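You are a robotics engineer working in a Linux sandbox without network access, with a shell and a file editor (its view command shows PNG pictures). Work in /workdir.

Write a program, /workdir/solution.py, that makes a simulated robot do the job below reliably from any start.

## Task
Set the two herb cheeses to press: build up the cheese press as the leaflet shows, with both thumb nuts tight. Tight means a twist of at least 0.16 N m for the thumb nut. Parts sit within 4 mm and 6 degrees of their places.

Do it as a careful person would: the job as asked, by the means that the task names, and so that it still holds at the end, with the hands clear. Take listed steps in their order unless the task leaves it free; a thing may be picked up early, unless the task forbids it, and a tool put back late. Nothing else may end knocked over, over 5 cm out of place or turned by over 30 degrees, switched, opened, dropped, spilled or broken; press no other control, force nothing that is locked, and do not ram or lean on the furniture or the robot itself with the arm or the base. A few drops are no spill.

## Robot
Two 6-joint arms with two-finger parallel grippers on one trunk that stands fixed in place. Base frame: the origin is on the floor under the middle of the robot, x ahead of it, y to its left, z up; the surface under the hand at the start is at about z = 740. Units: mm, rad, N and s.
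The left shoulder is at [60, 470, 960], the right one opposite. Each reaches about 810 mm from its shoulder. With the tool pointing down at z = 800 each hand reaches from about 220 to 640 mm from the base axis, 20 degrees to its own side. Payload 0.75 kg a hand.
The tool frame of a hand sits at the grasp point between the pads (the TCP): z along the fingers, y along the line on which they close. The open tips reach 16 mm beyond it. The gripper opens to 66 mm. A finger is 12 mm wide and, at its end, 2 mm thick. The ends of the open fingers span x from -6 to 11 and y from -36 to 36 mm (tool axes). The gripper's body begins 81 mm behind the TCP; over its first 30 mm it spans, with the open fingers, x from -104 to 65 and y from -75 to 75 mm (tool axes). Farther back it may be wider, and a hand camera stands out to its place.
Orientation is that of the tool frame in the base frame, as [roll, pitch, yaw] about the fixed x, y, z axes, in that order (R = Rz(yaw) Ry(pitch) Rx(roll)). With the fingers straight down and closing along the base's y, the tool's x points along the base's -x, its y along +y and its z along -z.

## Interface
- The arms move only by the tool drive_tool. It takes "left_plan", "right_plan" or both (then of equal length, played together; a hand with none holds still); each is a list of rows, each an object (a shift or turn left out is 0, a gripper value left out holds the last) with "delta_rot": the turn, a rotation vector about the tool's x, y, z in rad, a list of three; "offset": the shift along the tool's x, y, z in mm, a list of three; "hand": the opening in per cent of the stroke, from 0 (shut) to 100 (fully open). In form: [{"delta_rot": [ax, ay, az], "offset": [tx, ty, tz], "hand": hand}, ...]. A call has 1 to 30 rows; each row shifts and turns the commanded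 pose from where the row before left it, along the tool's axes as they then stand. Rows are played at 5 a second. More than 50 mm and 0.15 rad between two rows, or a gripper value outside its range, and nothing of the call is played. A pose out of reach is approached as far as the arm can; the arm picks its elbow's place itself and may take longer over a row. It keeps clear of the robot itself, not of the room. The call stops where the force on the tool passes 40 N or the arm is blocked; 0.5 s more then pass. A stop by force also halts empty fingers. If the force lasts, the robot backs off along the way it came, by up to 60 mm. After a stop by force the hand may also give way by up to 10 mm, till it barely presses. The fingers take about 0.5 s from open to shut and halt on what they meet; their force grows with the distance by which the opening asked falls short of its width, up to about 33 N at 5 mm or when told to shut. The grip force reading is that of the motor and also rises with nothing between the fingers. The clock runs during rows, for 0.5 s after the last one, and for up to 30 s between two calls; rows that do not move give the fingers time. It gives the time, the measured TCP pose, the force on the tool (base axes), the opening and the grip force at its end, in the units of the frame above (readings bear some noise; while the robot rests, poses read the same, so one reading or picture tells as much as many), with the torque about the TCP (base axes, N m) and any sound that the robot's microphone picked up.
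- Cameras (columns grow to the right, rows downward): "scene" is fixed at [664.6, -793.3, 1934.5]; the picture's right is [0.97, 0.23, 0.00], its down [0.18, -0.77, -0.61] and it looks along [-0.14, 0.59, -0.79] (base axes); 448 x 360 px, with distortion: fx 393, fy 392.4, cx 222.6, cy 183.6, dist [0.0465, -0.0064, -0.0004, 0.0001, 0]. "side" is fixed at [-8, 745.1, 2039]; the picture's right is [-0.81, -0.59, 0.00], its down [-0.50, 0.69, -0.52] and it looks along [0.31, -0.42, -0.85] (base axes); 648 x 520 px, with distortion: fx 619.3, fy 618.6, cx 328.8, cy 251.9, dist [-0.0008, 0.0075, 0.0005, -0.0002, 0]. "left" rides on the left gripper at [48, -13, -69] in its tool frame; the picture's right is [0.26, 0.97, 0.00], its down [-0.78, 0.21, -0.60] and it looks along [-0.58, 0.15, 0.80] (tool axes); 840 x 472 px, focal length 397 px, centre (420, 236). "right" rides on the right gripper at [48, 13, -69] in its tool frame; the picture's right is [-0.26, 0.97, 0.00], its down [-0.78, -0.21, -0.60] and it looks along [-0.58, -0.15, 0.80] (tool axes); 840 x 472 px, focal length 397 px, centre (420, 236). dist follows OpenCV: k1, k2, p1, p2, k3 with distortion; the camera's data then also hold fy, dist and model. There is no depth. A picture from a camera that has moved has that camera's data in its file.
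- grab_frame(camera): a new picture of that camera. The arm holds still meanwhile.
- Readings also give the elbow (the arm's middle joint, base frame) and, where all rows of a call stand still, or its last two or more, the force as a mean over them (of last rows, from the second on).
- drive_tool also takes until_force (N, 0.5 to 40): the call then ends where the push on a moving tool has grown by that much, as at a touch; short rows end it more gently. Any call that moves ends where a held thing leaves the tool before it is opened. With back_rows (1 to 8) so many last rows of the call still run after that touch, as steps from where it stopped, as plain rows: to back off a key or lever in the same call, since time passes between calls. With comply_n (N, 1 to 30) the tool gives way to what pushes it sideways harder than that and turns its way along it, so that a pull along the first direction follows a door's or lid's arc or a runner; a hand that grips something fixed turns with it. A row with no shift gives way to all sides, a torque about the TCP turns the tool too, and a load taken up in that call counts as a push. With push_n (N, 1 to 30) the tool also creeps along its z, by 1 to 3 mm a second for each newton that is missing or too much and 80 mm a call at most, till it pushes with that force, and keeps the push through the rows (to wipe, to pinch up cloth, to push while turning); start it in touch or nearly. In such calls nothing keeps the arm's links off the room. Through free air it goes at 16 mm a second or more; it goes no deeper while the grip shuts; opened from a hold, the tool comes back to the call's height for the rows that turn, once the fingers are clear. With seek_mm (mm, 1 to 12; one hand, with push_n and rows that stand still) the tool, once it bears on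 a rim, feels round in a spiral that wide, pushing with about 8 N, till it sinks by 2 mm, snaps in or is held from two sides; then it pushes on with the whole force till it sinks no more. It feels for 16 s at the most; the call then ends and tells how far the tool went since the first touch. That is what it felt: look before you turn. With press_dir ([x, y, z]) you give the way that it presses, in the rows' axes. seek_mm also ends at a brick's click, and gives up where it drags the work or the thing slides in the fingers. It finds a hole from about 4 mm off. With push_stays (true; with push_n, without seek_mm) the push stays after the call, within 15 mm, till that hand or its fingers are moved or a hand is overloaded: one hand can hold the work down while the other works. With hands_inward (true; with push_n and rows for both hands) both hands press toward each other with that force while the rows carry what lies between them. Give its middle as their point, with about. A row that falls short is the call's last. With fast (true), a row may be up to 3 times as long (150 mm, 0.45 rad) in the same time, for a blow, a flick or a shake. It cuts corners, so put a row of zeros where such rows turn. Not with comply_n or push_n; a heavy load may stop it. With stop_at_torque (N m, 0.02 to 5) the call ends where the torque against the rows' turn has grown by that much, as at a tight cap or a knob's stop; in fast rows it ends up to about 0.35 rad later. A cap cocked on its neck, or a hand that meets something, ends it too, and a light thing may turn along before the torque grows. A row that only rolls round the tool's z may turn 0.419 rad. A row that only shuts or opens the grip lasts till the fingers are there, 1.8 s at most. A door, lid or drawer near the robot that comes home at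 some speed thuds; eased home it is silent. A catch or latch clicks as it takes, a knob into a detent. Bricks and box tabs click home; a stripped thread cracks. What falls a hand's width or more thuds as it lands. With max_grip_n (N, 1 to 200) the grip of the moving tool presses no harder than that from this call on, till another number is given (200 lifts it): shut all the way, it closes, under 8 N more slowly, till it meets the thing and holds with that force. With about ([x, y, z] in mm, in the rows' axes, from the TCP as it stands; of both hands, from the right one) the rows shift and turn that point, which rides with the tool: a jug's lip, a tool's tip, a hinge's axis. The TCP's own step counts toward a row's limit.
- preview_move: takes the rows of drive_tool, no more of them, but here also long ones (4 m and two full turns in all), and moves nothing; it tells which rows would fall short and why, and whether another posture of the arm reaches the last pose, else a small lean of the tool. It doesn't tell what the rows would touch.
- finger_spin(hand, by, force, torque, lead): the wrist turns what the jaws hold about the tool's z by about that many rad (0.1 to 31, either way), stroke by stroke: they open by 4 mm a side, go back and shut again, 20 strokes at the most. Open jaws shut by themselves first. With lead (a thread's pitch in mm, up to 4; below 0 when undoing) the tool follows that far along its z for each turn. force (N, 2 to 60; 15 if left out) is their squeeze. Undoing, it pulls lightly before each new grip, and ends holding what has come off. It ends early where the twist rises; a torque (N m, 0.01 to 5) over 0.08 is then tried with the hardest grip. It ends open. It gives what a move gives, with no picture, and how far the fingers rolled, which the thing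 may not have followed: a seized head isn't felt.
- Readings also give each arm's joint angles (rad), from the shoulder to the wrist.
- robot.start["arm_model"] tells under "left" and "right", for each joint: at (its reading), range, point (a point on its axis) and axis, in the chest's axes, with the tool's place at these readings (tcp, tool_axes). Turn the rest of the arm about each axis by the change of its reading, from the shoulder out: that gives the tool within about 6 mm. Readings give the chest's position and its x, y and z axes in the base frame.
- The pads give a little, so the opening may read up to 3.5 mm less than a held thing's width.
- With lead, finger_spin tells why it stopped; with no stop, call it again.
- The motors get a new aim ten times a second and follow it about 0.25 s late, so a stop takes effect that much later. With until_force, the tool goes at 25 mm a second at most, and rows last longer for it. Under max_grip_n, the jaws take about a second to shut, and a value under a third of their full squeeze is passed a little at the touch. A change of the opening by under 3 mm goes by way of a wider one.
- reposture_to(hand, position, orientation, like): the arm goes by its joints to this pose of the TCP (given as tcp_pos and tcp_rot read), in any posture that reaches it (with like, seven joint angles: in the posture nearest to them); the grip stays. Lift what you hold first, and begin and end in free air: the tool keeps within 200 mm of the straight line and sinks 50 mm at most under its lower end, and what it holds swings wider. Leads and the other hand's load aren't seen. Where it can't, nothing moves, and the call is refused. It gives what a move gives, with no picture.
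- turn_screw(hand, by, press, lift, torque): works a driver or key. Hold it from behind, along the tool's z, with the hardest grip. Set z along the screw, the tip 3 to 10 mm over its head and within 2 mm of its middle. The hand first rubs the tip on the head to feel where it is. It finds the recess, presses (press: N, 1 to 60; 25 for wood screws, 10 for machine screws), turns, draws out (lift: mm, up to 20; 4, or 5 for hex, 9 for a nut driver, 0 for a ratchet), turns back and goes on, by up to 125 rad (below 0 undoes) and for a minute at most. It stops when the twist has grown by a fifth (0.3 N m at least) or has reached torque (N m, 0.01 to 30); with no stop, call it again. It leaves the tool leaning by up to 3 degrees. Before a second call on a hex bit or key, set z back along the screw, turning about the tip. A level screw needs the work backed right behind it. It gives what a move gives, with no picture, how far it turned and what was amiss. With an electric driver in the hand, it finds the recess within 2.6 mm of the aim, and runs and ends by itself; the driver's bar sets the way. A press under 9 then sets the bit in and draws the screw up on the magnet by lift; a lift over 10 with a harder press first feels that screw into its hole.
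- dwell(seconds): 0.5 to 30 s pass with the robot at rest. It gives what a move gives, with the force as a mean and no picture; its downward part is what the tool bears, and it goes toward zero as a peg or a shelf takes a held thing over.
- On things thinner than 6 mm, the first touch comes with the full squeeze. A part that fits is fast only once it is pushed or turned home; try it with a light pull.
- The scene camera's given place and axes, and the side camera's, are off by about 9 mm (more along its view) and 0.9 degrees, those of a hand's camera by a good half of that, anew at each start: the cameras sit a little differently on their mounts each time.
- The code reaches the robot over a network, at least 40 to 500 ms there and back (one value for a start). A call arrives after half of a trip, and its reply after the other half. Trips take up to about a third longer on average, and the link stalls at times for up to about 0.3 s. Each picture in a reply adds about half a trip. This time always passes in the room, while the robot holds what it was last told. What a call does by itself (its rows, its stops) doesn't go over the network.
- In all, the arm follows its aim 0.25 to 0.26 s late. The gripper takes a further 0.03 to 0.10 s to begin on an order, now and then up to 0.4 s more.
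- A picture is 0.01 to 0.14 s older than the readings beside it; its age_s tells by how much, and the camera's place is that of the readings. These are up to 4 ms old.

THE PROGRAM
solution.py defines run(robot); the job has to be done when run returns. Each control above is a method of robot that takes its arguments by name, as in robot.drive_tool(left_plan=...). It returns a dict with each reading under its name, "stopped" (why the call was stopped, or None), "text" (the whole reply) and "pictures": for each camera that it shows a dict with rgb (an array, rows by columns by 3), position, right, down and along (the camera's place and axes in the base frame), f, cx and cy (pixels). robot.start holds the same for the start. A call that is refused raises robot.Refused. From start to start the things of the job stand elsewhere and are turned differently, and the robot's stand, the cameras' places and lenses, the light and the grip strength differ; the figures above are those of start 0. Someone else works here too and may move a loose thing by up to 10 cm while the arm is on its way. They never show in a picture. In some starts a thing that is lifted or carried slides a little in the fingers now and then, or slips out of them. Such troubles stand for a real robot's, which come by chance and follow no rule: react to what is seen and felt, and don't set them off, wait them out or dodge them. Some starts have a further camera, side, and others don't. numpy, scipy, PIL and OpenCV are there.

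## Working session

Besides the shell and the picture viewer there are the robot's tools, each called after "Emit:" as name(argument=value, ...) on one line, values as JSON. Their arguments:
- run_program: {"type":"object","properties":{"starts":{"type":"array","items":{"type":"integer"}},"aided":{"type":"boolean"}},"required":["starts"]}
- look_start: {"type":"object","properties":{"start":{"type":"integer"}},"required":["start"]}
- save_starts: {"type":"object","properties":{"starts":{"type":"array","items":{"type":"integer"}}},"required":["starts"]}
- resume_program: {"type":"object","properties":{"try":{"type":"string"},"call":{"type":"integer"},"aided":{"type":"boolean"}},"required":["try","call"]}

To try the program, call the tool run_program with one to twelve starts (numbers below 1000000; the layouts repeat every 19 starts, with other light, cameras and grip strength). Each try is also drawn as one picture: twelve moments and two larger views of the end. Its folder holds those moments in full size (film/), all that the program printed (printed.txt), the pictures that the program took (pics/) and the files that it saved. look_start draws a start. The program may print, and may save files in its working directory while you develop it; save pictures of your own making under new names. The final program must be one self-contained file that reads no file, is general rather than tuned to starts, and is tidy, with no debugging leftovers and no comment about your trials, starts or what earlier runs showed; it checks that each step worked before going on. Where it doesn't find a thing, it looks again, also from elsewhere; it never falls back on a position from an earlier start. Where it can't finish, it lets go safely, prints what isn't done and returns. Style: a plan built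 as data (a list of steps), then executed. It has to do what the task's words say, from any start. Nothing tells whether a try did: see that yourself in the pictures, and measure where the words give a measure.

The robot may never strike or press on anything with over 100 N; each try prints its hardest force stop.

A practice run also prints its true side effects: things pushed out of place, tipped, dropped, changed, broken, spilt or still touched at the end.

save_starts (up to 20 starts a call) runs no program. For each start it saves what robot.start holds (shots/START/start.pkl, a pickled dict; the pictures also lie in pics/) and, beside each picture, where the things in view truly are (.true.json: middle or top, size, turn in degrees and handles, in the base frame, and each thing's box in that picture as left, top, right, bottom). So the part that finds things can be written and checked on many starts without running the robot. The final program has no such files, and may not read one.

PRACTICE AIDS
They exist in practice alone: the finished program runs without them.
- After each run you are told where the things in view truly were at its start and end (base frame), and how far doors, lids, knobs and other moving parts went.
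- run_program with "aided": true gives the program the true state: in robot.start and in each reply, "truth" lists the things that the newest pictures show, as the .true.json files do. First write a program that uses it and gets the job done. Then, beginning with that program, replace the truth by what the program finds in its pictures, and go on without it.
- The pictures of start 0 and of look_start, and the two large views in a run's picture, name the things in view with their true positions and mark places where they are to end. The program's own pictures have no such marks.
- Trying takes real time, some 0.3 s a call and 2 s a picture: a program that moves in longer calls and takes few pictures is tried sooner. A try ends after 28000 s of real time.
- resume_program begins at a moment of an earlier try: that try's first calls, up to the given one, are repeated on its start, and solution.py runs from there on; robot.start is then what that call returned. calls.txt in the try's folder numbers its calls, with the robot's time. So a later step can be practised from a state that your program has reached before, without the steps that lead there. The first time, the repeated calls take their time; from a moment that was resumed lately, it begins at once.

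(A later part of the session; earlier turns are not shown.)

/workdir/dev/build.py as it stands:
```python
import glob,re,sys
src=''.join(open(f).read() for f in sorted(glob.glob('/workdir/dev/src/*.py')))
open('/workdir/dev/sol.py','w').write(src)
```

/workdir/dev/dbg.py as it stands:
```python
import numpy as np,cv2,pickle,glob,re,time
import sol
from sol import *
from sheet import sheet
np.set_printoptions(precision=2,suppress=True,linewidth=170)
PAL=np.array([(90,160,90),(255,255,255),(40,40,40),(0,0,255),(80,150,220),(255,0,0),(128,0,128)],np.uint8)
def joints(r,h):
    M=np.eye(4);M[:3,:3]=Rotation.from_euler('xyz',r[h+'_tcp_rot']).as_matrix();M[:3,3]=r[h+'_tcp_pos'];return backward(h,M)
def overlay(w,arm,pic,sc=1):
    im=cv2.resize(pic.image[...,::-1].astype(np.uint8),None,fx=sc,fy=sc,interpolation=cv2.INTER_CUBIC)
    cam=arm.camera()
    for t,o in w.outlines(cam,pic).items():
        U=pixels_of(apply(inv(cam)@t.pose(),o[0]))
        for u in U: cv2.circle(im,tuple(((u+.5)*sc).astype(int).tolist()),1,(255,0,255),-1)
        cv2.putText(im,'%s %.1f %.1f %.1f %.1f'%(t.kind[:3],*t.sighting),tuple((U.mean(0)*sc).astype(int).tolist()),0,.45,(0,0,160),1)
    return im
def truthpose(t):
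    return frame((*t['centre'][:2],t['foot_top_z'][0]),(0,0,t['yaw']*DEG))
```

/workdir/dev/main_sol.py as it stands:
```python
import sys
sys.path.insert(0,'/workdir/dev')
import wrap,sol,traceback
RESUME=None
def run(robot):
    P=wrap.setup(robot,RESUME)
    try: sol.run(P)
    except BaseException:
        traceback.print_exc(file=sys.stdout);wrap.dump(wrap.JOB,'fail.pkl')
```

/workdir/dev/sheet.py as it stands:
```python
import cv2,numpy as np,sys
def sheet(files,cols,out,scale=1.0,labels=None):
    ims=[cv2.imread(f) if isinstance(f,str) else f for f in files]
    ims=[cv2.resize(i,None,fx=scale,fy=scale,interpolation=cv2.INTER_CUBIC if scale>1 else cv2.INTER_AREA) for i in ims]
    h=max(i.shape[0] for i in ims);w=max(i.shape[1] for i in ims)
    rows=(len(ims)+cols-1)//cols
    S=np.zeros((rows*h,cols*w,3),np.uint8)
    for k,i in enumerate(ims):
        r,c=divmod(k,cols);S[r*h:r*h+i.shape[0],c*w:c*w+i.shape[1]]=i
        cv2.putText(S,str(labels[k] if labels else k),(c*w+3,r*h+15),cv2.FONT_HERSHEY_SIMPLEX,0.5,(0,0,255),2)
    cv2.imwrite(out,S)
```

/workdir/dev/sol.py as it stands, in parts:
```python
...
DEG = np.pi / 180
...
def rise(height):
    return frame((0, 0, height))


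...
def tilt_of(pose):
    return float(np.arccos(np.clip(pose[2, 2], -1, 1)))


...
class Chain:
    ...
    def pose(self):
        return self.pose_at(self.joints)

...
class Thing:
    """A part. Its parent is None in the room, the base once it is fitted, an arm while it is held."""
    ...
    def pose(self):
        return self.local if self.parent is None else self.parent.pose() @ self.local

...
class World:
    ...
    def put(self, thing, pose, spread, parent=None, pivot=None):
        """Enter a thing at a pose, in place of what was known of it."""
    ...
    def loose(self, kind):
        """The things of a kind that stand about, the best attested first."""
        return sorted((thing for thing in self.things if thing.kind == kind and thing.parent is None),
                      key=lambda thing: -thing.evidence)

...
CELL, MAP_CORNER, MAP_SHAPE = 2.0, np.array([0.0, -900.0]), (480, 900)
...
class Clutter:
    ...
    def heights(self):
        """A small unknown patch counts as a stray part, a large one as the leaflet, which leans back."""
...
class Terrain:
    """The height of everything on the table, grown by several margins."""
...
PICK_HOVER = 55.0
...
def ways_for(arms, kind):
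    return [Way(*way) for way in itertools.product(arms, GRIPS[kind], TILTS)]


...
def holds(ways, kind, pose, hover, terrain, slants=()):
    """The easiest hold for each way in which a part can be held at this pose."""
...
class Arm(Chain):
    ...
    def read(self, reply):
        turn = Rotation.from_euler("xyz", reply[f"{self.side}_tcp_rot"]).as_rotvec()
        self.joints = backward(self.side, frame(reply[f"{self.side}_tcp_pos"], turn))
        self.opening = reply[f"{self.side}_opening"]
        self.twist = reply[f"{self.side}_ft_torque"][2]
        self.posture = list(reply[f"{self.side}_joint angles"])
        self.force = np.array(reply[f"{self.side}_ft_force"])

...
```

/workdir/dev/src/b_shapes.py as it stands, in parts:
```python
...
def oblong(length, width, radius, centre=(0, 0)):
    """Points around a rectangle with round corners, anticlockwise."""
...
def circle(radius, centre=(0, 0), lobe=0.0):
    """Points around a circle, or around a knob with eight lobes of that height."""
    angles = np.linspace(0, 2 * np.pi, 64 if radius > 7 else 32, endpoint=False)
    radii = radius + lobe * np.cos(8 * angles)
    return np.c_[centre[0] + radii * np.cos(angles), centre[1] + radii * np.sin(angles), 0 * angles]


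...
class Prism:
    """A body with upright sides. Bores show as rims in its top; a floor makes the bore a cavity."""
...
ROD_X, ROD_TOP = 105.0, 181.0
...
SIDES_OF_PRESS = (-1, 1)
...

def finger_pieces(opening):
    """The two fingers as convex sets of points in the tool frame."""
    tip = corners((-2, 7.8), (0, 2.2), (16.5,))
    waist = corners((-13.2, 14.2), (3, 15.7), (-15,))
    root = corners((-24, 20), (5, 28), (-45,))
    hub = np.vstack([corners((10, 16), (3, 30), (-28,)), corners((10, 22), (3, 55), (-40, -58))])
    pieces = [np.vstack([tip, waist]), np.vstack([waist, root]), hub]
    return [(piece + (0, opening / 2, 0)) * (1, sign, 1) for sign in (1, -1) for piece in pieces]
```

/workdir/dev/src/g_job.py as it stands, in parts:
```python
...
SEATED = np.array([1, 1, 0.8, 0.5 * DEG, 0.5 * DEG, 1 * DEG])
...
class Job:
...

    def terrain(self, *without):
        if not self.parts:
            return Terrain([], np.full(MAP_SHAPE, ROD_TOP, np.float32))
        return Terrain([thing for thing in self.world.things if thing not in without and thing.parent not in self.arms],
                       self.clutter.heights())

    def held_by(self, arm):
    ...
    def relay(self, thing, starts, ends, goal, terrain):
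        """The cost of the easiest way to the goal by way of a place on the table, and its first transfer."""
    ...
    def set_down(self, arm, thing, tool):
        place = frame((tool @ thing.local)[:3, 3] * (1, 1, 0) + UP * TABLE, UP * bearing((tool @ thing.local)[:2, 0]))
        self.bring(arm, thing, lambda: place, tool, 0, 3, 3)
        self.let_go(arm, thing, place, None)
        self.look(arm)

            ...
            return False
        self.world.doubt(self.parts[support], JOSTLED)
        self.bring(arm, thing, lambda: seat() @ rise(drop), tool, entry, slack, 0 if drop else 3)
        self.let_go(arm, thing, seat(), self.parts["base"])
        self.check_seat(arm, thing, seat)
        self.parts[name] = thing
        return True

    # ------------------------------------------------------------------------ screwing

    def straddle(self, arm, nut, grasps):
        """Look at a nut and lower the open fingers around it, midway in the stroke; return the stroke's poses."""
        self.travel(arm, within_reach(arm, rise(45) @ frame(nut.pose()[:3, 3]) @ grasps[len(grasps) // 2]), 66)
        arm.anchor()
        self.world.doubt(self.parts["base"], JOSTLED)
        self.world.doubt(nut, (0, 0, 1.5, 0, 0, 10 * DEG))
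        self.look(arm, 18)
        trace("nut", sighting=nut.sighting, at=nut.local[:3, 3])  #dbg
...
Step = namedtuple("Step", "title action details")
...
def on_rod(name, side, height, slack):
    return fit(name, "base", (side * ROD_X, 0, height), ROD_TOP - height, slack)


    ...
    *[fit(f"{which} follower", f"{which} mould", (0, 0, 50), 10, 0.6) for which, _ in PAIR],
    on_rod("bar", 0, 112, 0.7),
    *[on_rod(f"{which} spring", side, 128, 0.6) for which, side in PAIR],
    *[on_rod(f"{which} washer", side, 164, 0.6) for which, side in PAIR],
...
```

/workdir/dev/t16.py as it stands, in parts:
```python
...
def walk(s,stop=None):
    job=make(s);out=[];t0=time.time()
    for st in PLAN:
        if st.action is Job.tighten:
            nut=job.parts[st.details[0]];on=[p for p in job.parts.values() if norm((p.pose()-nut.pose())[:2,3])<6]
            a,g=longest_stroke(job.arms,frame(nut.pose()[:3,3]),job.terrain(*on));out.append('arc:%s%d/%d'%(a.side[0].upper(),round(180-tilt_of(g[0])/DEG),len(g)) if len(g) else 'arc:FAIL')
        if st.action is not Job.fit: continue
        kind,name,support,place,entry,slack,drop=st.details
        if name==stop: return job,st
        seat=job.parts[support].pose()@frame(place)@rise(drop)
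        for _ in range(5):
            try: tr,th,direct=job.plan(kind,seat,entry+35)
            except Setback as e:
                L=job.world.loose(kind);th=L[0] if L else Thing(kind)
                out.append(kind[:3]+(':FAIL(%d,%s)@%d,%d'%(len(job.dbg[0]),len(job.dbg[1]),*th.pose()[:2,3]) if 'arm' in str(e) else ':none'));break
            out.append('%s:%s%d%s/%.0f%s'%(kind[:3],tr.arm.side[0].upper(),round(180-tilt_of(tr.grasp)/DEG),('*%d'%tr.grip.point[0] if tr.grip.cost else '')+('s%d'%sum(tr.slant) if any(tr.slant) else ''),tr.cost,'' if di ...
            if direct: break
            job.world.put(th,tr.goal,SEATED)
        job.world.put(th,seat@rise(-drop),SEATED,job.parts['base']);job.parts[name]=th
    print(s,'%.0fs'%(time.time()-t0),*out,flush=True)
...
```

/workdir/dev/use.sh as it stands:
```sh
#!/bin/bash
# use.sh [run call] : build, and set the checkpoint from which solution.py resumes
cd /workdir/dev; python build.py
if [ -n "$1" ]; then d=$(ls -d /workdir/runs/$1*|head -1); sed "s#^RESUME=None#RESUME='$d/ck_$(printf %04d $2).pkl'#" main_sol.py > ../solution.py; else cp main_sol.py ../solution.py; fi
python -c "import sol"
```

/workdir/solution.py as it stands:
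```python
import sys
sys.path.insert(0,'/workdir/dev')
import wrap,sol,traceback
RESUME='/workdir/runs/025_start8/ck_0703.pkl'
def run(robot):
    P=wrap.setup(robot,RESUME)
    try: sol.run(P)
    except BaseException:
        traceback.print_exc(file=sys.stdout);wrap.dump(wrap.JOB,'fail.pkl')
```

```bash
cd /workdir/dev; python - <<'E'
p='src/g_job.py';s=open(p).read()
s=s.replace('''    def terrain(self, *without):
        if not self.parts:
            return Terrain([], np.full(MAP_SHAPE, ROD_TOP, np.float32))
        return Terrain([thing for thing in self.world.things if thing not in without and thing.parent not in self.arms],
                       self.clutter.heights())
''','''    def terrain(self, *without, besides=()):
        if not self.parts:
            return Terrain([], np.full(MAP_SHAPE, ROD_TOP, np.float32))
        things = [thing for thing in self.world.things if thing not in without and thing.parent not in self.arms]
        return Terrain([*things, *besides], self.clutter.heights())
''')
s=s.replace('''    # ------------------------------------------------------------------------ screwing
''','''    def make_room(self):
        """Move a part that the finished press would hem in to a freer place; tell whether none is left."""
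        press = Thing("base")
        press.prisms, press.local = FINISHED_PRESS, self.parts["base"].pose()
        for thing in [thing for kind in ("spring", "washer", "nut") for thing in self.world.loose(kind)]:
            ways, later = ways_for(self.arms, thing.kind), self.terrain(thing, besides=[press])
            if not any(hold.cost < 16 for hold in holds(ways, thing.kind, thing.pose(), PICK_HOVER, later).values()):
                goal = press.pose() @ rise(ROD_TOP)
                starts = holds(ways, thing.kind, thing.pose(), PICK_HOVER, self.terrain(thing))
                cost, transfer = self.relay(thing, starts, holds(ways, thing.kind, goal, 0, later), goal, later)
                if cost < 30:
                    self.take(thing, transfer)
                    self.set_down(transfer.arm, thing, transfer.goal @ transfer.grasp)
                    return False
        return True

    # ------------------------------------------------------------------------ screwing
''')
s=s.replace('''    on_rod("bar", 0, 112, 0.7),
''','''    Step("make room for the last parts", Job.make_room, ()),
    on_rod("bar", 0, 112, 0.7),
''')
open(p,'w').write(s)
p='src/b_shapes.py';s=open(p).read()
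s=s.replace('''

def finger_pieces''','''FINISHED_PRESS = [Prism(oblong(244, 32, 1), 0, 128)] + [
    Prism(circle(16, (side * ROD_X, 0)), 0, 196) for side in SIDES_OF_PRESS]


def finger_pieces''')
open(p,'w').write(s)
p='t16.py';s=open(p).read()
s=s.replace("        if st.action is not Job.fit: continue\n","""        if st.action is Job.make_room:
            def take(th,tr): out.append('EARLY-%s:%s%d/%.0f'%(th.kind[:3],tr.arm.side[0].upper(),round(180-tilt_of(tr.grasp)/DEG),tr.cost));job.world.put(th,tr.goal,SEATED)
            job.take=take;job.set_down=lambda *a:None
            for _ in range(5):
                if job.make_room(): break
        if st.action is not Job.fit: continue
""")
open(p,'w').write(s)
E
python build.py
export OMP_NUM_THREADS=1; (timeout 560 python t16.py 0 1 2 3 4 5 6 7 8 9 > /tmp/a.out &  timeout 560 python t16.py 10 11 12 13 14 15 16 17 18 > /tmp/b.out; wait); cat /tmp/a.out /tmp/b.out
```

```text
0 40s tra:L0/4 gri:L0/2 mou:L0/3 mou:L31/5 che:L22/7 che:R12/3> che:L12/4 fol:L31/6 fol:R38/10 EARLY-nut:R44/14 bar:R22*40s16/26> bar:L12/3 spr:R22/3> spr:L0/4 spr:R31/6 was:R31/5> was:L0/4 was:none nut:L0/3 nut:R31/6 arc:L0/45 arc:L31/18
1 24s tra:L0/4 gri:L12/3 mou:L0/3 mou:L12/3 che:R0/4 che:R12/5 fol:R0/3 fol:R31/5 bar:L44*60/36 spr:R12/4 spr:R31/7 was:R12/4 was:R31/7 nut:R12/3 nut:R31/6 arc:R0/45 arc:R31/16
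2 19s tra:L0/4 gri:L12/3 mou:L12/3 mou:L22/4 che:R0/4 che:R0/4 fol:R12/3 fol:L38/9 bar:R0/3 spr:R0/4 spr:R22/5 was:R0/4 was:R12/5 nut:R0/3 nut:R22/4 arc:R0/45 arc:R0/45
3 20s tra:L0/2> tra:R0/4 gri:L38/8 mou:L38/8 mou:L38/9 che:R12/4 che:R0/4 fol:R0/3 fol:R0/2 bar:R0/2 spr:R31/6 spr:R0/4 was:R22/6 was:R12/4 nut:R22/5 nut:R0/3 arc:R31/18 arc:R0/45
4 18s tra:L0/2> tra:R12/4 gri:L31/5 mou:L31/6 mou:L38/8 che:R0/4 che:R22/7 fol:R0/3 fol:R22/4 bar:R12/6 spr:R31/6 spr:R49/14 was:R0/4 was:R38/9 nut:R0/3 nut:R38/8 arc:R0/45 arc:L38/14
5 25s tra:L0/4 gri:L44*0s20/29> gri:L0/2 mou:L0/3 mou:L31/5 che:R22/7 che:R22/7 fol:R22/4 fol:R22/4 bar:R31*20s-16/22> bar:L12/3 spr:R38/7 spr:R22/5 was:R31/7 was:R22/5 nut:R31/6 nut:R22/4 arc:L0/45 arc:R22/18
6 17s tra:L12/8 gri:L31/8 mou:L31/7 mou:L31/7 che:R12/5 che:R0/4 fol:R12/4 fol:R31/11 bar:R12/4 spr:R38/8 spr:R0/4 was:R31/8 was:R38/9 nut:R31/7 nut:R12/3 arc:L12/20 arc:R0/45
7 22s tra:L0/2> tra:R12/4 gri:L0/2> gri:R22/4 mou:L44/11 mou:L31/5> mou:R12/5 che:R22/7 che:R12/5 fol:R22/5 fol:R38/9 bar:R22*20/10 spr:R44/9 spr:R31/6 was:R38/10 was:R12/4 nut:R44/8 nut:R12/3 arc:L22/15 arc:R0/45
8 18s tra:L0/4 gri:L12/3 mou:L12/3 mou:L12/3 che:R0/4 che:R12/5 fol:R12/3 fol:R31/6 bar:R12/3 spr:R0/4 spr:R38/8 was:R0/4 was:R38/8 nut:R0/3 nut:R31/7 arc:R0/45 arc:L0/45
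9 15s tra:L12/5 gri:L22/4 mou:L22/4 mou:L22/5 che:R0/4 che:L44/14 fol:R0/2 fol:R22/4 bar:R12/5 spr:R0/3 spr:R22/6 was:R0/4 was:R31/6 nut:R0/3 nut:R22/4 arc:R0/45 arc:R22/17
10 28s tra:L12/5 gri:L54*0/22> gri:L12/3 mou:L22/4 mou:L12/5 che:R0/4 che:R49/17 fol:R22/4 fol:R22/6 bar:R0/2 spr:R22/5 spr:R31/7 was:R12/5 was:R0/4 nut:R22/4 nut:R0/3 arc:R12/21 arc:R0/45
11 27s tra:L12/5 gri:L22/4 mou:L0/3 mou:L22/4 che:R12/4 che:R38/11 fol:R0/3 fol:L22/4 bar:R12s9/11> bar:R0/2 spr:R22/6 spr:R0/4 was:R22/5 was:R0/4 nut:R22/4 nut:R0/3 arc:L0/45 arc:R0/45
12 19s tra:L12/3> tra:R12/4 gri:L22*0/6> gri:R22/4 mou:L38/8 mou:L38/10 che:R31/8 che:R38/11 fol:R31/6 fol:R12/4 bar:R22*20/11 spr:R44/11 spr:R12/4 was:R44/10 was:R12/4 nut:R44/8 nut:R12/3 arc:L22/20 arc:R0/45
13 25s tra:L0/4 gri:L12/3 mou:L12/3 mou:L12/4 che:R22/7 che:R22/7 fol:R22/4 fol:R22/4 bar:R0/3> bar:L12/4 spr:R31/7 spr:R31/7 was:R31/6 was:R22/6 nut:R31/6 nut:R22/6 arc:R31/13 arc:L0/45
14 13s tra:L12/8 gri:L31/8 mou:L31/7 mou:L31/8 che:R31/8 che:R12/5 fol:R31/5 fol:R12/4 bar:R31*20/9 spr:L22/6 spr:R12/5 was:R44/12 was:R12/4 nut:R44/11 nut:R38/7 arc:L22/21 arc:R0/45
15 26s tra:L0/4 gri:L22/4 mou:L12/3 mou:L0/3 che:R22/7 che:L49/26 fol:R22/4 fol:R22/4 bar:R31*20s16/21> bar:R38*20/15 spr:R38/8 spr:R22/5 was:R38/8 was:R22/5 nut:R38/7 nut:R12/4 arc:L31/15 arc:L0/45
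16 21s tra:L0/2> tra:R0/4 gri:L44s20/29 mou:L38/8 mou:L38/11 che:R0/4 che:R12/4 fol:R0/2 fol:L49/16 bar:R38*20/15 spr:R0/4 spr:R31/7 was:R0/4 was:R22/7 nut:R0/3 nut:R31/6 arc:R0/45 arc:R31/17
17 34s tra:L0/4 gri:L12*0/8 mou:L0/3 mou:L22/4 che:R31/8 che:R38/10 fol:L22/4 fol:L44/11 bar:R12s16/18> bar:L0/3 spr:R31/7 spr:R49/14 was:R31/6 was:R0/2> was:L0/4 nut:L22/4 nut:R44/13 arc:L22/18 arc:L0/45
18 19s tra:L0/4 gri:L12/4 mou:L0/3 mou:L22/3 che:R31/8 che:R31/8 fol:L22/4 fol:R38/7 bar:R22*20/10> bar:L0/2 spr:R44/10 spr:R31/6 was:R44/11 was:R31/7 nut:R44/9 nut:R31/5 arc:L0/45 arc:L22/16
```

```bash
cd /workdir/dev; ./use.sh; cp -r src src_bak2
```

```text
(no output)
```

Emit:
run_program(starts=[2,17,5])

```text
start 2: the program ran to its end; ended at 199 s after 98 calls; force stops 0; side effects: cp tray is still touched; picture: runs/031_start2/film.png
truly, at the start (base frame, mm): cheese press base middle [322.0, -69.0, 830.0], turned 2.0 degrees; whey tray middle [378.0, 300.0, 751.0], turned 69.0 degrees; draining grid middle [510.0, 138.0, 757.0], turned -92.0 degrees; pressing bar middle [624.0, -358.0, 748.0], turned 93.0 degrees; cheese mould middle [313.0, 81.0, 770.0], turned 16.0 degrees; herb cheese middle [494.0, -463.0, 763.0], turned -91.0 degrees; wooden follower middle [564.0, -163.0, 760.0], turned 104.0 degrees; press spring middle [304.0, -210.0, 758.0], turned 123.0 degrees; brass washer middle [245.0, -245.0, 743.0], turned -165.0 degrees; cheese mould middle [576.0, 458.0, 770.0], turned -37.0 degrees; herb cheese middle [388.0, -473.0, 763.0], turned -148.0 degrees; wooden follower middle [596.0, 1.0, 760.0], turned 160.0 degrees; press spring middle [627.0, -177.0, 758.0], turned -103.0 degrees; brass washer middle [397.0, -605.0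, 743.0], turned -79.0 degrees; thumb nut middle [698.0, -388.0, 749.0], turned 11.0 degrees; thumb nut middle [550.0, -246.0, 749.0], turned 49.0 degrees
truly, at the end (base frame, mm): cheese press base middle [322.0, -69.0, 830.0], turned 2.0 degrees; whey tray middle [327.0, -69.0, 788.0], turned 178.0 degrees; draining grid middle [510.0, 138.0, 757.0], turned -92.0 degrees; pressing bar middle [624.0, -358.0, 748.0], turned 93.0 degrees; cheese mould middle [313.0, 81.0, 770.0], turned 16.0 degrees; herb cheese middle [494.0, -463.0, 763.0], turned -91.0 degrees; wooden follower middle [564.0, -163.0, 760.0], turned 104.0 degrees; press spring middle [304.0, -210.0, 758.0], turned 123.0 degrees; brass washer middle [245.0, -245.0, 743.0], turned -165.0 degrees; cheese mould middle [576.0, 458.0, 770.0], turned -37.0 degrees; herb cheese middle [388.0, -473.0, 763.0], turned -148.0 degrees; wooden follower middle [596.0, 1.0, 760.0], turned 160.0 degrees; press spring middle [627.0, -177.0, 758.0], turned -103.0 degrees; brass washer middle [397.0, -605.0, 743.0], turned -79.0 degrees; thumb nut middle [698.0, -388.0, 749.0], turned 11.0 degrees; thumb nut middle [550.0, -246.0, 749.0], turned 49.0 degrees
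Setback while trying to fit the tray: the tray has turned too far in the fingers
Setback while trying to fit the tray: there is no spot on which to set the tray down
Setback while trying to fit the tray: there is no spot on which to set the tray down
Setback while trying to fit the tray: there is no spot on which to set the tray down
Setback while trying to fit the tray: there is no spot on which to set the tray down
Setback while trying to fit the tray: there is no spot on which to set the tray down
Setback while trying to fit the tray: there is no spot on which to set the tray down
Setback while trying to fit the tray: there is no spot on which to set the tray down
Setback while trying to clear the hands: there is no spot on which to set the tray down
Setback while trying to clear the hands: there is no spot on which to set the tray down
Setback while trying to clear the hands: there is no spot on which to set the tray down
Setback while trying to clear the hands: there is no spot on which to set the tray down
Setback while trying to clear the hands: there is no spot on which to set the tray down
Setback while trying to clear the hands: there is no spot on which to set the tray down
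Setback while trying to clear the hands: there is no spot on which to set the tray down
Setback while trying to clear the hands: there is no spot on which to set the tray down
The hands could not be cleared.
Not done: fit the tray; fit the grid; fit the first mould; fit the second mould; fit the first cheese; fit the second cheese; fit the first follower; fit the second follower; make room for the last parts; fit the bar; fit the first spring; fit the second spring; fit the first washer; fit the second washer; fit the first nut; fit the second nut; tighten the first nut; tighten the second nut

start 17: the program ran to its end; ended at 1718 s after 1044 calls; force stops 0; side effects: none; picture: runs/031_start17/film.png
truly, at the start (base frame, mm): cheese press base middle [403.0, 104.0, 830.0], turned 119.0 degrees; whey tray middle [370.0, 356.0, 751.0], turned 153.0 degrees; draining grid middle [659.0, 305.0, 757.0], turned 161.0 degrees; pressing bar middle [672.0, -266.0, 748.0], turned 94.0 degrees; cheese mould middle [614.0, 456.0, 770.0], turned -96.0 degrees; herb cheese middle [559.0, -252.0, 767.0], turned -126.0 degrees; wooden follower middle [588.0, 124.0, 760.0], turned -56.0 degrees; press spring middle [546.0, -331.0, 758.0], turned -3.0 degrees; brass washer middle [597.0, -361.0, 743.0], turned 67.0 degrees; cheese mould middle [682.0, 549.0, 770.0], turned 19.0 degrees; herb cheese middle [394.0, -246.0, 763.0], turned 103.0 degrees; wooden follower middle [624.0, 18.0, 760.0], turned 70.0 degrees; press spring middle [521.0, -377.0, 758.0], turned -63.0 degrees; brass washer middle [621.0, -106.0, 743.0], turned 109.0 degrees; thumb nut middle [298.0, -76.0, 749.0], turned -82.0 degrees; thumb nut middle [489.0, -428.0, 749.0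], turned -18.0 degrees
truly, at the end (base frame, mm): cheese press base middle [403.0, 103.0, 830.0], turned 119.0 degrees; whey tray middle [404.0, 103.0, 764.0], turned 119.0 degrees; draining grid middle [406.0, 101.0, 774.0], turned 119.0 degrees; pressing bar middle [404.0, 104.0, 860.0], turned 119.0 degrees; cheese mould middle [426.0, 63.0, 792.0], turned -108.0 degrees; herb cheese middle [387.0, 138.0, 789.0], turned -48.0 degrees; wooden follower middle [427.0, 63.0, 832.0], turned -71.0 degrees; press spring middle [600.0, -83.0, 749.0], turned -75.0 degrees; brass washer middle [597.0, -361.0, 743.0], turned 67.0 degrees; cheese mould middle [386.0, 138.0, 792.0], turned 155.0 degrees; herb cheese middle [427.0, 63.0, 789.0], turned -84.0 degrees; wooden follower middle [386.0, 139.0, 832.0], turned -60.0 degrees; press spring middle [521.0, -377.0, 758.0], turned -63.0 degrees; brass washer middle [635.0, -108.0, 743.0], turned 129.0 degrees; thumb nut middle [298.0, -76.0, 749.0], turned -82.0 degrees; thumb nut middle [489.0, -428.0, 749.0], turned -18.0 degrees
Setback while trying to fit the tray: the tray does not go into its place
Setback while trying to fit the first spring: the right arm stopped short (stopped in row 2 (right hand): the held thing left the tool; the commanded pose is now the measured one)
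Setback while trying to fit the first spring: the spring is not where it was
Setback while trying to fit the first spring: the spring is not where it was
Setback while trying to fit the first spring: the spring is not where it was
Setback while trying to fit the first spring: the spring is not where it was
Setback while trying to fit the first spring: the spring is not where it was
Setback while trying to fit the first spring: the spring is not where it was
Setback while trying to fit the first spring: the spring is not where it was
Not done: fit the first spring; fit the second spring; fit the first washer; fit the second washer; fit the first nut; fit the second nut; tighten the first nut; tighten the second nut

start 5: the program ran to its end; ended at 849 s after 439 calls; force stops 0; side effects: none; picture: runs/031_start5/film.png
truly, at the start (base frame, mm): cheese press base middle [377.0, 59.0, 830.0], turned -45.0 degrees; whey tray middle [516.0, 301.0, 751.0], turned 15.0 degrees; draining grid middle [646.0, 56.0, 757.0], turned 109.0 degrees; pressing bar middle [719.0, -275.0, 748.0], turned -39.0 degrees; cheese mould middle [501.0, 442.0, 770.0], turned -166.0 degrees; herb cheese middle [540.0, -120.0, 763.0], turned 177.0 degrees; wooden follower middle [327.0, -137.0, 760.0], turned 5.0 degrees; press spring middle [616.0, -92.0, 758.0], turned -68.0 degrees; brass washer middle [230.0, -247.0, 743.0], turned 23.0 degrees; cheese mould middle [725.0, 396.0, 770.0], turned 9.0 degrees; herb cheese middle [282.0, -313.0, 763.0], turned 119.0 degrees; wooden follower middle [703.0, -427.0, 760.0], turned 50.0 degrees; press spring middle [523.0, -187.0, 758.0], turned 17.0 degrees; brass washer middle [524.0, -232.0, 743.0], turned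 117.0 degrees; thumb nut middle [470.0, -316.0, 749.0], turned 5.0 degrees; thumb nut middle [624.0, -406.0, 749.0], turned -167.0 degrees
truly, at the end (base frame, mm): cheese press base middle [377.0, 59.0, 830.0], turned -45.0 degrees; whey tray middle [378.0, 59.0, 764.0], turned -44.0 degrees; draining grid middle [378.0, 57.0, 774.0], turned -44.0 degrees; pressing bar middle [719.0, -275.0, 748.0], turned -39.0 degrees; cheese mould middle [348.0, 87.0, 792.0], turned 13.0 degrees; herb cheese middle [346.0, 88.0, 789.0], turned -167.0 degrees; wooden follower middle [348.0, 88.0, 832.0], turned -123.0 degrees; press spring middle [616.0, -92.0, 758.0], turned -68.0 degrees; brass washer middle [230.0, -247.0, 743.0], turned 23.0 degrees; cheese mould middle [409.0, 27.0, 792.0], turned -28.0 degrees; herb cheese middle [409.0, 26.0, 789.0], turned -54.0 degrees; wooden follower middle [703.0, -427.0, 760.0], turned 50.0 degrees; press spring middle [523.0, -187.0, 758.0], turned 17.0 degrees; brass washer middle [524.0, -232.0, 743.0], turned 117.0 degrees; thumb nut middle [470.0, -316.0, 749.0], turned 5.0 degrees; thumb nut middle [624.0, -406.0, 749.0], turned -167.0 degrees
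Setback while trying to fit the second follower: no arm can bring the follower to its place
Setback while trying to fit the second follower: no arm can bring the follower to its place
Setback while trying to fit the second follower: no arm can bring the follower to its place
Setback while trying to fit the second follower: no arm can bring the follower to its place
Setback while trying to fit the second follower: no arm can bring the follower to its place
Setback while trying to fit the second follower: no arm can bring the follower to its place
Setback while trying to fit the second follower: no arm can bring the follower to its place
Setback while trying to fit the second follower: no arm can bring the follower to its place
Not done: fit the second follower; make room for the last parts; fit the bar; fit the first spring; fit the second spring; fit the first washer; fit the second washer; fit the first nut; fit the second nut; tighten the first nut; tighten the second nut
```

```bash
ls /workdir/runs | tail -4
```

```text
030_start8
031_start17
031_start2
031_start5
```

```bash
cd /workdir/runs; for s in 2 17 5; do echo == $s; stat -c '%y' 031_start$s/ck_* | sed -n '1p;$p'; grep -v -E " (lower|lift) " 031_start$s/trace.txt | cut -c1-200 | head -${N:-22}; done
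```

```text
== 2
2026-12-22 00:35:55.693088178 +0000
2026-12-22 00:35:55.693088178 +0000
48 step name=fit the tray t=131.10 cpu=24.08 wall=97.36
48 plan arm=left cost=4.15 direct=True tilt=0.00 at=[386.20 303.02 740.36]
54 hover sighting=(0.38 0.77 1.00 1.00) moved=[0.69 -0.40 -0.07]
60 hover sighting=(0.33 0.60 1.00 1.00) moved=[0.33 0.66 -0.01]
68 down short=-0.47
69 shut opening=2.40
73 held sighting=(0.05 0.29 0.75 0.00) at=[2.67 -43.61 23.39] axis=[0.01 0.01 -1.00] press=(0.08 0.82 0.88 0.88)
82 held sighting=(0.05 0.36 0.88 0.12) at=[2.26 -42.86 16.50] axis=[-0.05 0.08 -1.00] press=(0.09 0.78 0.89 0.89)
91 held sighting=(0.06 0.12 0.90 0.10) at=[1.28 -42.58 4.74] axis=[-0.01 0.10 -1.00] press=(0.09 0.83 0.89 0.89)
93 placed short=14.18 error=[0.86 0.47 20.27] tilt=12.33
96 held sighting=(0.07 0.05 0.00 0.00) at=[1.22 -41.76 -0.72] axis=[-0.15 0.13 -0.98] press=(0.00 0.00 0.00 0.00)
98 SETBACK why=the tray has turned too far in the fingers
98 SETBACK why=there is no spot on which to set the tray down
98 SETBACK why=there is no spot on which to set the tray down
98 SETBACK why=there is no spot on which to set the tray down
98 SETBACK why=there is no spot on which to set the tray down
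98 SETBACK why=there is no spot on which to set the tray down
98 SETBACK why=there is no spot on which to set the tray down
98 SETBACK why=there is no spot on which to set the tray down
98 SETBACK why=there is no spot on which to set the tray down
98 SETBACK why=there is no spot on which to set the tray down
98 SETBACK why=there is no spot on which to set the tray down
== 17
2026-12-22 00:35:55.205436125 +0000
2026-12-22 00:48:09.812372320 +0000
48 step name=fit the tray t=129.60 cpu=21.02 wall=88.38
48 plan arm=left cost=3.78 direct=True tilt=0.00 at=[363.88 358.95 740.77]
51 hover sighting=(0.54 0.60 1.00 1.00) moved=[-0.45 0.16 -0.11]
57 hover sighting=(0.45 0.59 0.81 0.81) moved=[0.54 -0.26 -0.01]
66 down short=-0.44
67 shut opening=1.90
70 held sighting=(0.12 0.62 1.00 0.53) at=[4.63 43.15 28.55] axis=[0.01 0.05 -1.00] press=(0.09 0.94 1.00 0.94)
74 held sighting=(0.12 0.62 1.00 0.53) at=[4.70 43.22 28.65] axis=[0.01 0.05 -1.00] press=(0.08 0.69 1.00 1.00)
83 held sighting=(0.13 0.57 1.00 1.00) at=[4.65 43.32 28.65] axis=[0.02 0.05 -1.00] press=(0.06 0.85 1.00 0.85)
90 held sighting=(0.12 0.69 1.00 0.94) at=[5.16 43.38 27.94] axis=[0.02 0.04 -1.00] press=(0.06 0.77 1.00 1.00)
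90 placed short=6.14 error=[-0.96 0.99 6.72] tilt=0.59
93 held sighting=(0.12 0.54 1.00 0.53) at=[4.76 43.26 28.63] axis=[0.02 0.05 -1.00] press=(0.09 0.95 0.95 0.84)
98 held sighting=(0.12 0.62 1.00 0.53) at=[4.66 43.28 28.74] axis=[0.02 0.05 -1.00] press=(0.07 1.00 1.00 1.00)
107 held sighting=(0.13 0.57 1.00 1.00) at=[4.72 43.28 28.63] axis=[0.02 0.05 -1.00] press=(0.06 0.92 0.92 0.77)
107 placed short=3.42 error=[-0.99 0.87 3.52] tilt=0.23
110 held sighting=(0.13 0.81 1.00 0.53) at=[4.65 43.35 28.95] axis=[0.02 0.05 -1.00] press=(0.10 0.90 0.95 0.95)
115 held sighting=(0.12 0.62 1.00 0.53) at=[4.67 43.32 28.82] axis=[0.02 0.05 -1.00] press=(0.08 0.88 0.94 0.81)
122 held sighting=(0.11 0.71 1.00 1.00) at=[4.32 43.65 27.03] axis=[0.03 0.03 -1.00] press=(0.06 0.69 1.00 0.92)
128 held sighting=(0.13 0.57 1.00 0.89) at=[4.20 43.32 28.73] axis=[0.03 0.05 -1.00] press=(0.07 0.79 1.00 0.50)
128 placed short=8.40 error=[-0.93 0.50 6.70] tilt=1.30
131 held sighting=(0.12 0.57 1.00 0.53) at=[4.21 43.26 28.77] axis=[0.03 0.05 -1.00] press=(0.09 0.89 0.95 0.95)
136 held sighting=(0.12 0.54 1.00 0.53) at=[4.24 43.24 28.70] axis=[0.03 0.05 -1.00] press=(0.08 1.00 0.94 0.88)
== 5
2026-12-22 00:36:07.332555855 +0000
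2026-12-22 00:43:59.801897828 +0000
48 step name=fit the tray t=144.50 cpu=23.29 wall=102.50
48 plan arm=left cost=3.83 direct=True tilt=0.00 at=[519.04 303.30 740.21]
51 hover sighting=(0.54 0.78 1.00 1.00) moved=[-0.64 -0.08 -0.01]
58 hover sighting=(0.44 0.70 0.91 0.91) moved=[0.03 -0.06 -0.06]
65 down short=-2.53
66 shut opening=2.20
69 held sighting=(0.10 0.66 1.00 0.40) at=[2.51 43.93 22.46] axis=[-0.01 -0.02 -1.00] press=(0.08 0.47 1.00 0.35)
74 held sighting=(0.10 0.76 1.00 0.40) at=[2.56 44.07 22.65] axis=[-0.01 -0.02 -1.00] press=(0.07 0.57 0.93 0.36)
81 held sighting=(0.10 0.72 1.00 0.40) at=[2.40 44.19 22.33] axis=[-0.01 -0.02 -1.00] press=(0.05 0.64 1.00 0.45)
86 held sighting=(0.10 0.79 1.00 0.40) at=[2.41 44.26 22.15] axis=[-0.01 -0.03 -1.00] press=(0.06 0.58 1.00 0.42)
86 placed short=6.58 error=[-1.56 0.79 6.76] tilt=0.29
89 held sighting=(0.10 0.72 1.00 0.40) at=[2.63 44.24 22.90] axis=[-0.01 -0.02 -1.00] press=(0.08 0.88 1.00 0.82)
94 held sighting=(0.10 0.80 1.00 0.44) at=[2.67 44.25 22.94] axis=[-0.01 -0.02 -1.00] press=(0.07 1.00 1.00 0.71)
105 held sighting=(0.09 0.63 1.00 0.92) at=[2.94 44.40 21.63] axis=[-0.01 -0.04 -1.00] press=(0.05 0.82 1.00 0.64)
105 placed short=-1.77 error=[-0.77 -0.33 -0.46] tilt=0.69
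112 seat seated=(1.40 0.71 1.00 0.18) amiss=(1.39 0.62 0.94 0.33) error=[-13.61 -0.20 0.35] tilt=0.52
112 step name=fit the grid t=233.00 cpu=30.00 wall=175.57
112 plan arm=left cost=27.86 direct=False tilt=49.00 at=[649.58 58.33 739.98]
115 hover sighting=(0.93 0.73 1.00 0.78) moved=[-0.20 -0.40 0.17]
120 hover sighting=(0.65 0.68 1.00 0.63) moved=[-0.42 0.03 0.09]
126 down short=-0.87
127 shut opening=29.90
```

```bash
cd /workdir/dev; cat ov.py zoom.py lw.sh rl.py evo.py; ls ../runs/031_start2 | head -80 | tr '\n' ' '
```

```text
import sys,glob
from sheet import sheet
d=glob.glob('/workdir/runs/%s*'%sys.argv[1])[0];sc=float(sys.argv[2])
f=[sorted(glob.glob(d+'/ov_%04d_*'%int(n)))[-1] for n in sys.argv[3:]]
sheet(f,2 if sc>.65 else 3,'/workdir/view/a.png',sc,sys.argv[3:])
# zoom.py run call x0 y0 x1 y1 scale : overlay after the fit, enlarged
from rl import *
import sys
def zoom(r,n,box,sc,dots=True):
    job,arm,pic,w=load(r,n);job.world.observe(arm,pic,w)
    x0,y0,x1,y1=box
    im=cv2.imread(rundir(r)+'/raw_%04d.png'%int(n))[y0:y1,x0:x1];im=cv2.resize(im,None,fx=sc,fy=sc,interpolation=cv2.INTER_CUBIC)
    cam=arm.camera()
    for t,o in job.world.outlines(cam,pic).items() if dots else ():
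        for u in pixels_of(apply(inv(cam)@t.pose(),o[0])): cv2.circle(im,tuple(((u+.5-(x0,y0))*sc).astype(int).tolist()),1,(255,0,255),-1)
    return im
if __name__=='__main__':
    a=sys.argv;cv2.imwrite('/workdir/view/a.png',zoom(a[1],a[2],list(map(int,a[3:7])),float(a[7])))
awk -v a=$2 -v b=$3 '$1>=a && $1<=b' /workdir/runs/$1*/trace.txt | grep lower | awk '{print $1,$3,$4,$5,$6,$7}' | sed 's/height=//;s/astray=//;s/force=//;s/\(\.[0-9]\)[0-9]/\1/g' | paste - - - -
# replay a look offline: rl.py run call -> returns job, arm, picture
from dbg import *
import os
def rundir(r): return glob.glob('/workdir/runs/%03d_start*'%int(r))[0] if str(r).isdigit() else glob.glob('/workdir/runs/%s'%r)[0]
def load(r,n):
    d=rundir(r);n=int(n)
    _,job=pickle.load(open(d+'/look_%04d.pkl'%n,'rb'))
    for t in job.world.things: t.prisms=KINDS[t.kind].prisms;t.pinned=getattr(t,'pinned',t.kind=='base')
    side,q,op,tint,widest=job.dbg
    arm=[a for a in job.arms if a.side==side][0]
    rgb=cv2.imread(d+'/raw_%04d.png'%n)[...,::-1]
    pic=Picture(rgb,q,op,tint);pic.mask_fingers(arm.mount)
    return job,arm,pic,widest
sol.trace=lambda *a,**k:None
from rl import *
import sys
r=sys.argv[1];lo,hi=int(sys.argv[2]),int(sys.argv[3])
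for f in sorted(glob.glob(rundir(r)+'/look_*.pkl')):
    n=int(f[-8:-4])
    if not lo<=n<=hi: continue
    job,arm,pic,w=load(r,n);W=job.world;b=W.block(arm);e0=arm.errors.copy();C=W.covariance[b,b][:18,:18].copy()
    base=job.parts['base'];b0=base.pose();arm.joints=pic.joints;p0=arm.pose()
    W.observe(arm,pic,w);d=(arm.errors-e0)[:18]
    print(n,arm.side[0],w,'chi %.1f'%np.sqrt(d@inv(C)@d),'tool',(arm.pose()-p0)[:3,3],'base',base.pose()[:3,3]-(0,0,740),'%.2f'%(bearing(base.pose()[:2,0])/DEG),' '.join('%s%.0f/%.0f/%.0f'%(t.kind[:3],*(10*np.array(t.sighting)[[0,1,3]])) for t in W.things if t.sighting.share>.05))
calls.txt ck_0048.pkl film film.png look_0043.pkl look_0045.pkl look_0048.pkl look_0054.pkl look_0060.pkl look_0073.pkl look_0074.pkl look_0075.pkl look_0082.pkl look_0083.pkl look_0084.pkl look_0091.pkl look_0092.pkl look_0093.pkl look_0096.pkl look_0097.pkl look_0098.pkl ov_0041_001.jpg ov_0041_002.jpg ov_0041_003.jpg ov_0041_004.jpg ov_0041_005.jpg ov_0041_006.jpg ov_0041_007.jpg ov_0041_008.jpg ov_0041_009.jpg ov_0041_010.jpg ov_0041_011.jpg ov_0041_012.jpg ov_0041_013.jpg ov_0041_014.jpg ov_0041_015.jpg ov_0041_016.jpg ov_0043_017.jpg ov_0045_018.jpg ov_0048_019.jpg ov_0054_020.jpg ov_0060_021.jpg ov_0073_022.jpg ov_0074_023.jpg ov_0075_024.jpg ov_0082_025.jpg ov_0083_026.jpg ov_0084_027.jpg ov_0091_028.jpg ov_0092_029.jpg ov_0093_030.jpg ov_0096_031.jpg ov_0097_032.jpg ov_0098_033.jpg pics printed.txt raw_0008.png raw_0010.png raw_0012.png raw_0014.png raw_0016.png raw_0018.png raw_0021.png raw_0023.png raw_0026.png raw_0028.png raw_0030.png raw_0032.png raw_0034.png raw_0036.png raw_0039.png raw_0041.png raw_0043.png raw_0045.png raw_0048.png raw_0054.png raw_0060.png raw_0073.png raw_0074.png raw_0075.png 
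```

```bash
cd /workdir/dev; python ov.py 031_start2 0.62 60 73 75 82 91 96; ./lw.sh 031_start2 60 100
```

```text
60 24.7 0.7 [0.5 0.3 1.3]	61 22.2 0.9 [1.0 -0.7 2.1]	62 20.8 0.6 [0.3 -1.0 1.9]	63 17.2 0.5 [0.5 -0.3 1.3]
64 14.0 0.4 [-0.8 -0.2 0.4]	65 10.1 0.6 [-0.2 -0.6 1.7]	66 6.5 0.5 [1.1 0.1 1.2]	67 2.7 0.5 [0.7 -0.7 0.9]
68 -0.4 0.5 [0.3 -0.5 1.2]	75 35.0 2.0 [1.3 -0.3 0.3]	76 6.5 5.3 [-3.2 6.1 -0.5]	77 3.1 1.2 [-3.0 7.2 0.7]
78 1.6 0.7 [-3.1 6.6 -0.9]	79 1.6 1.4 [-1.3 3.3 -0.7]	80 1.6 2.3 [0.9 -1.0 0.1]	81 0.5 1.6 [0.8 0.1 0.1]
84 32.9 3.6 [0.8 0.1 0.1]	85 22.3 2.7 [-3.9 5.5 1.7]	86 20.1 1.6 [-4.6 8.6 3.4]	87 18.4 1.0 [-5.4 9.4 4.6]
88 16.5 1.3 [-6.4 9.8 4.4]	89 14.3 1.3 [-7.4 11.2 4.5]	90 14.1 1.4 [-7.5 13.3 8.3]	
```

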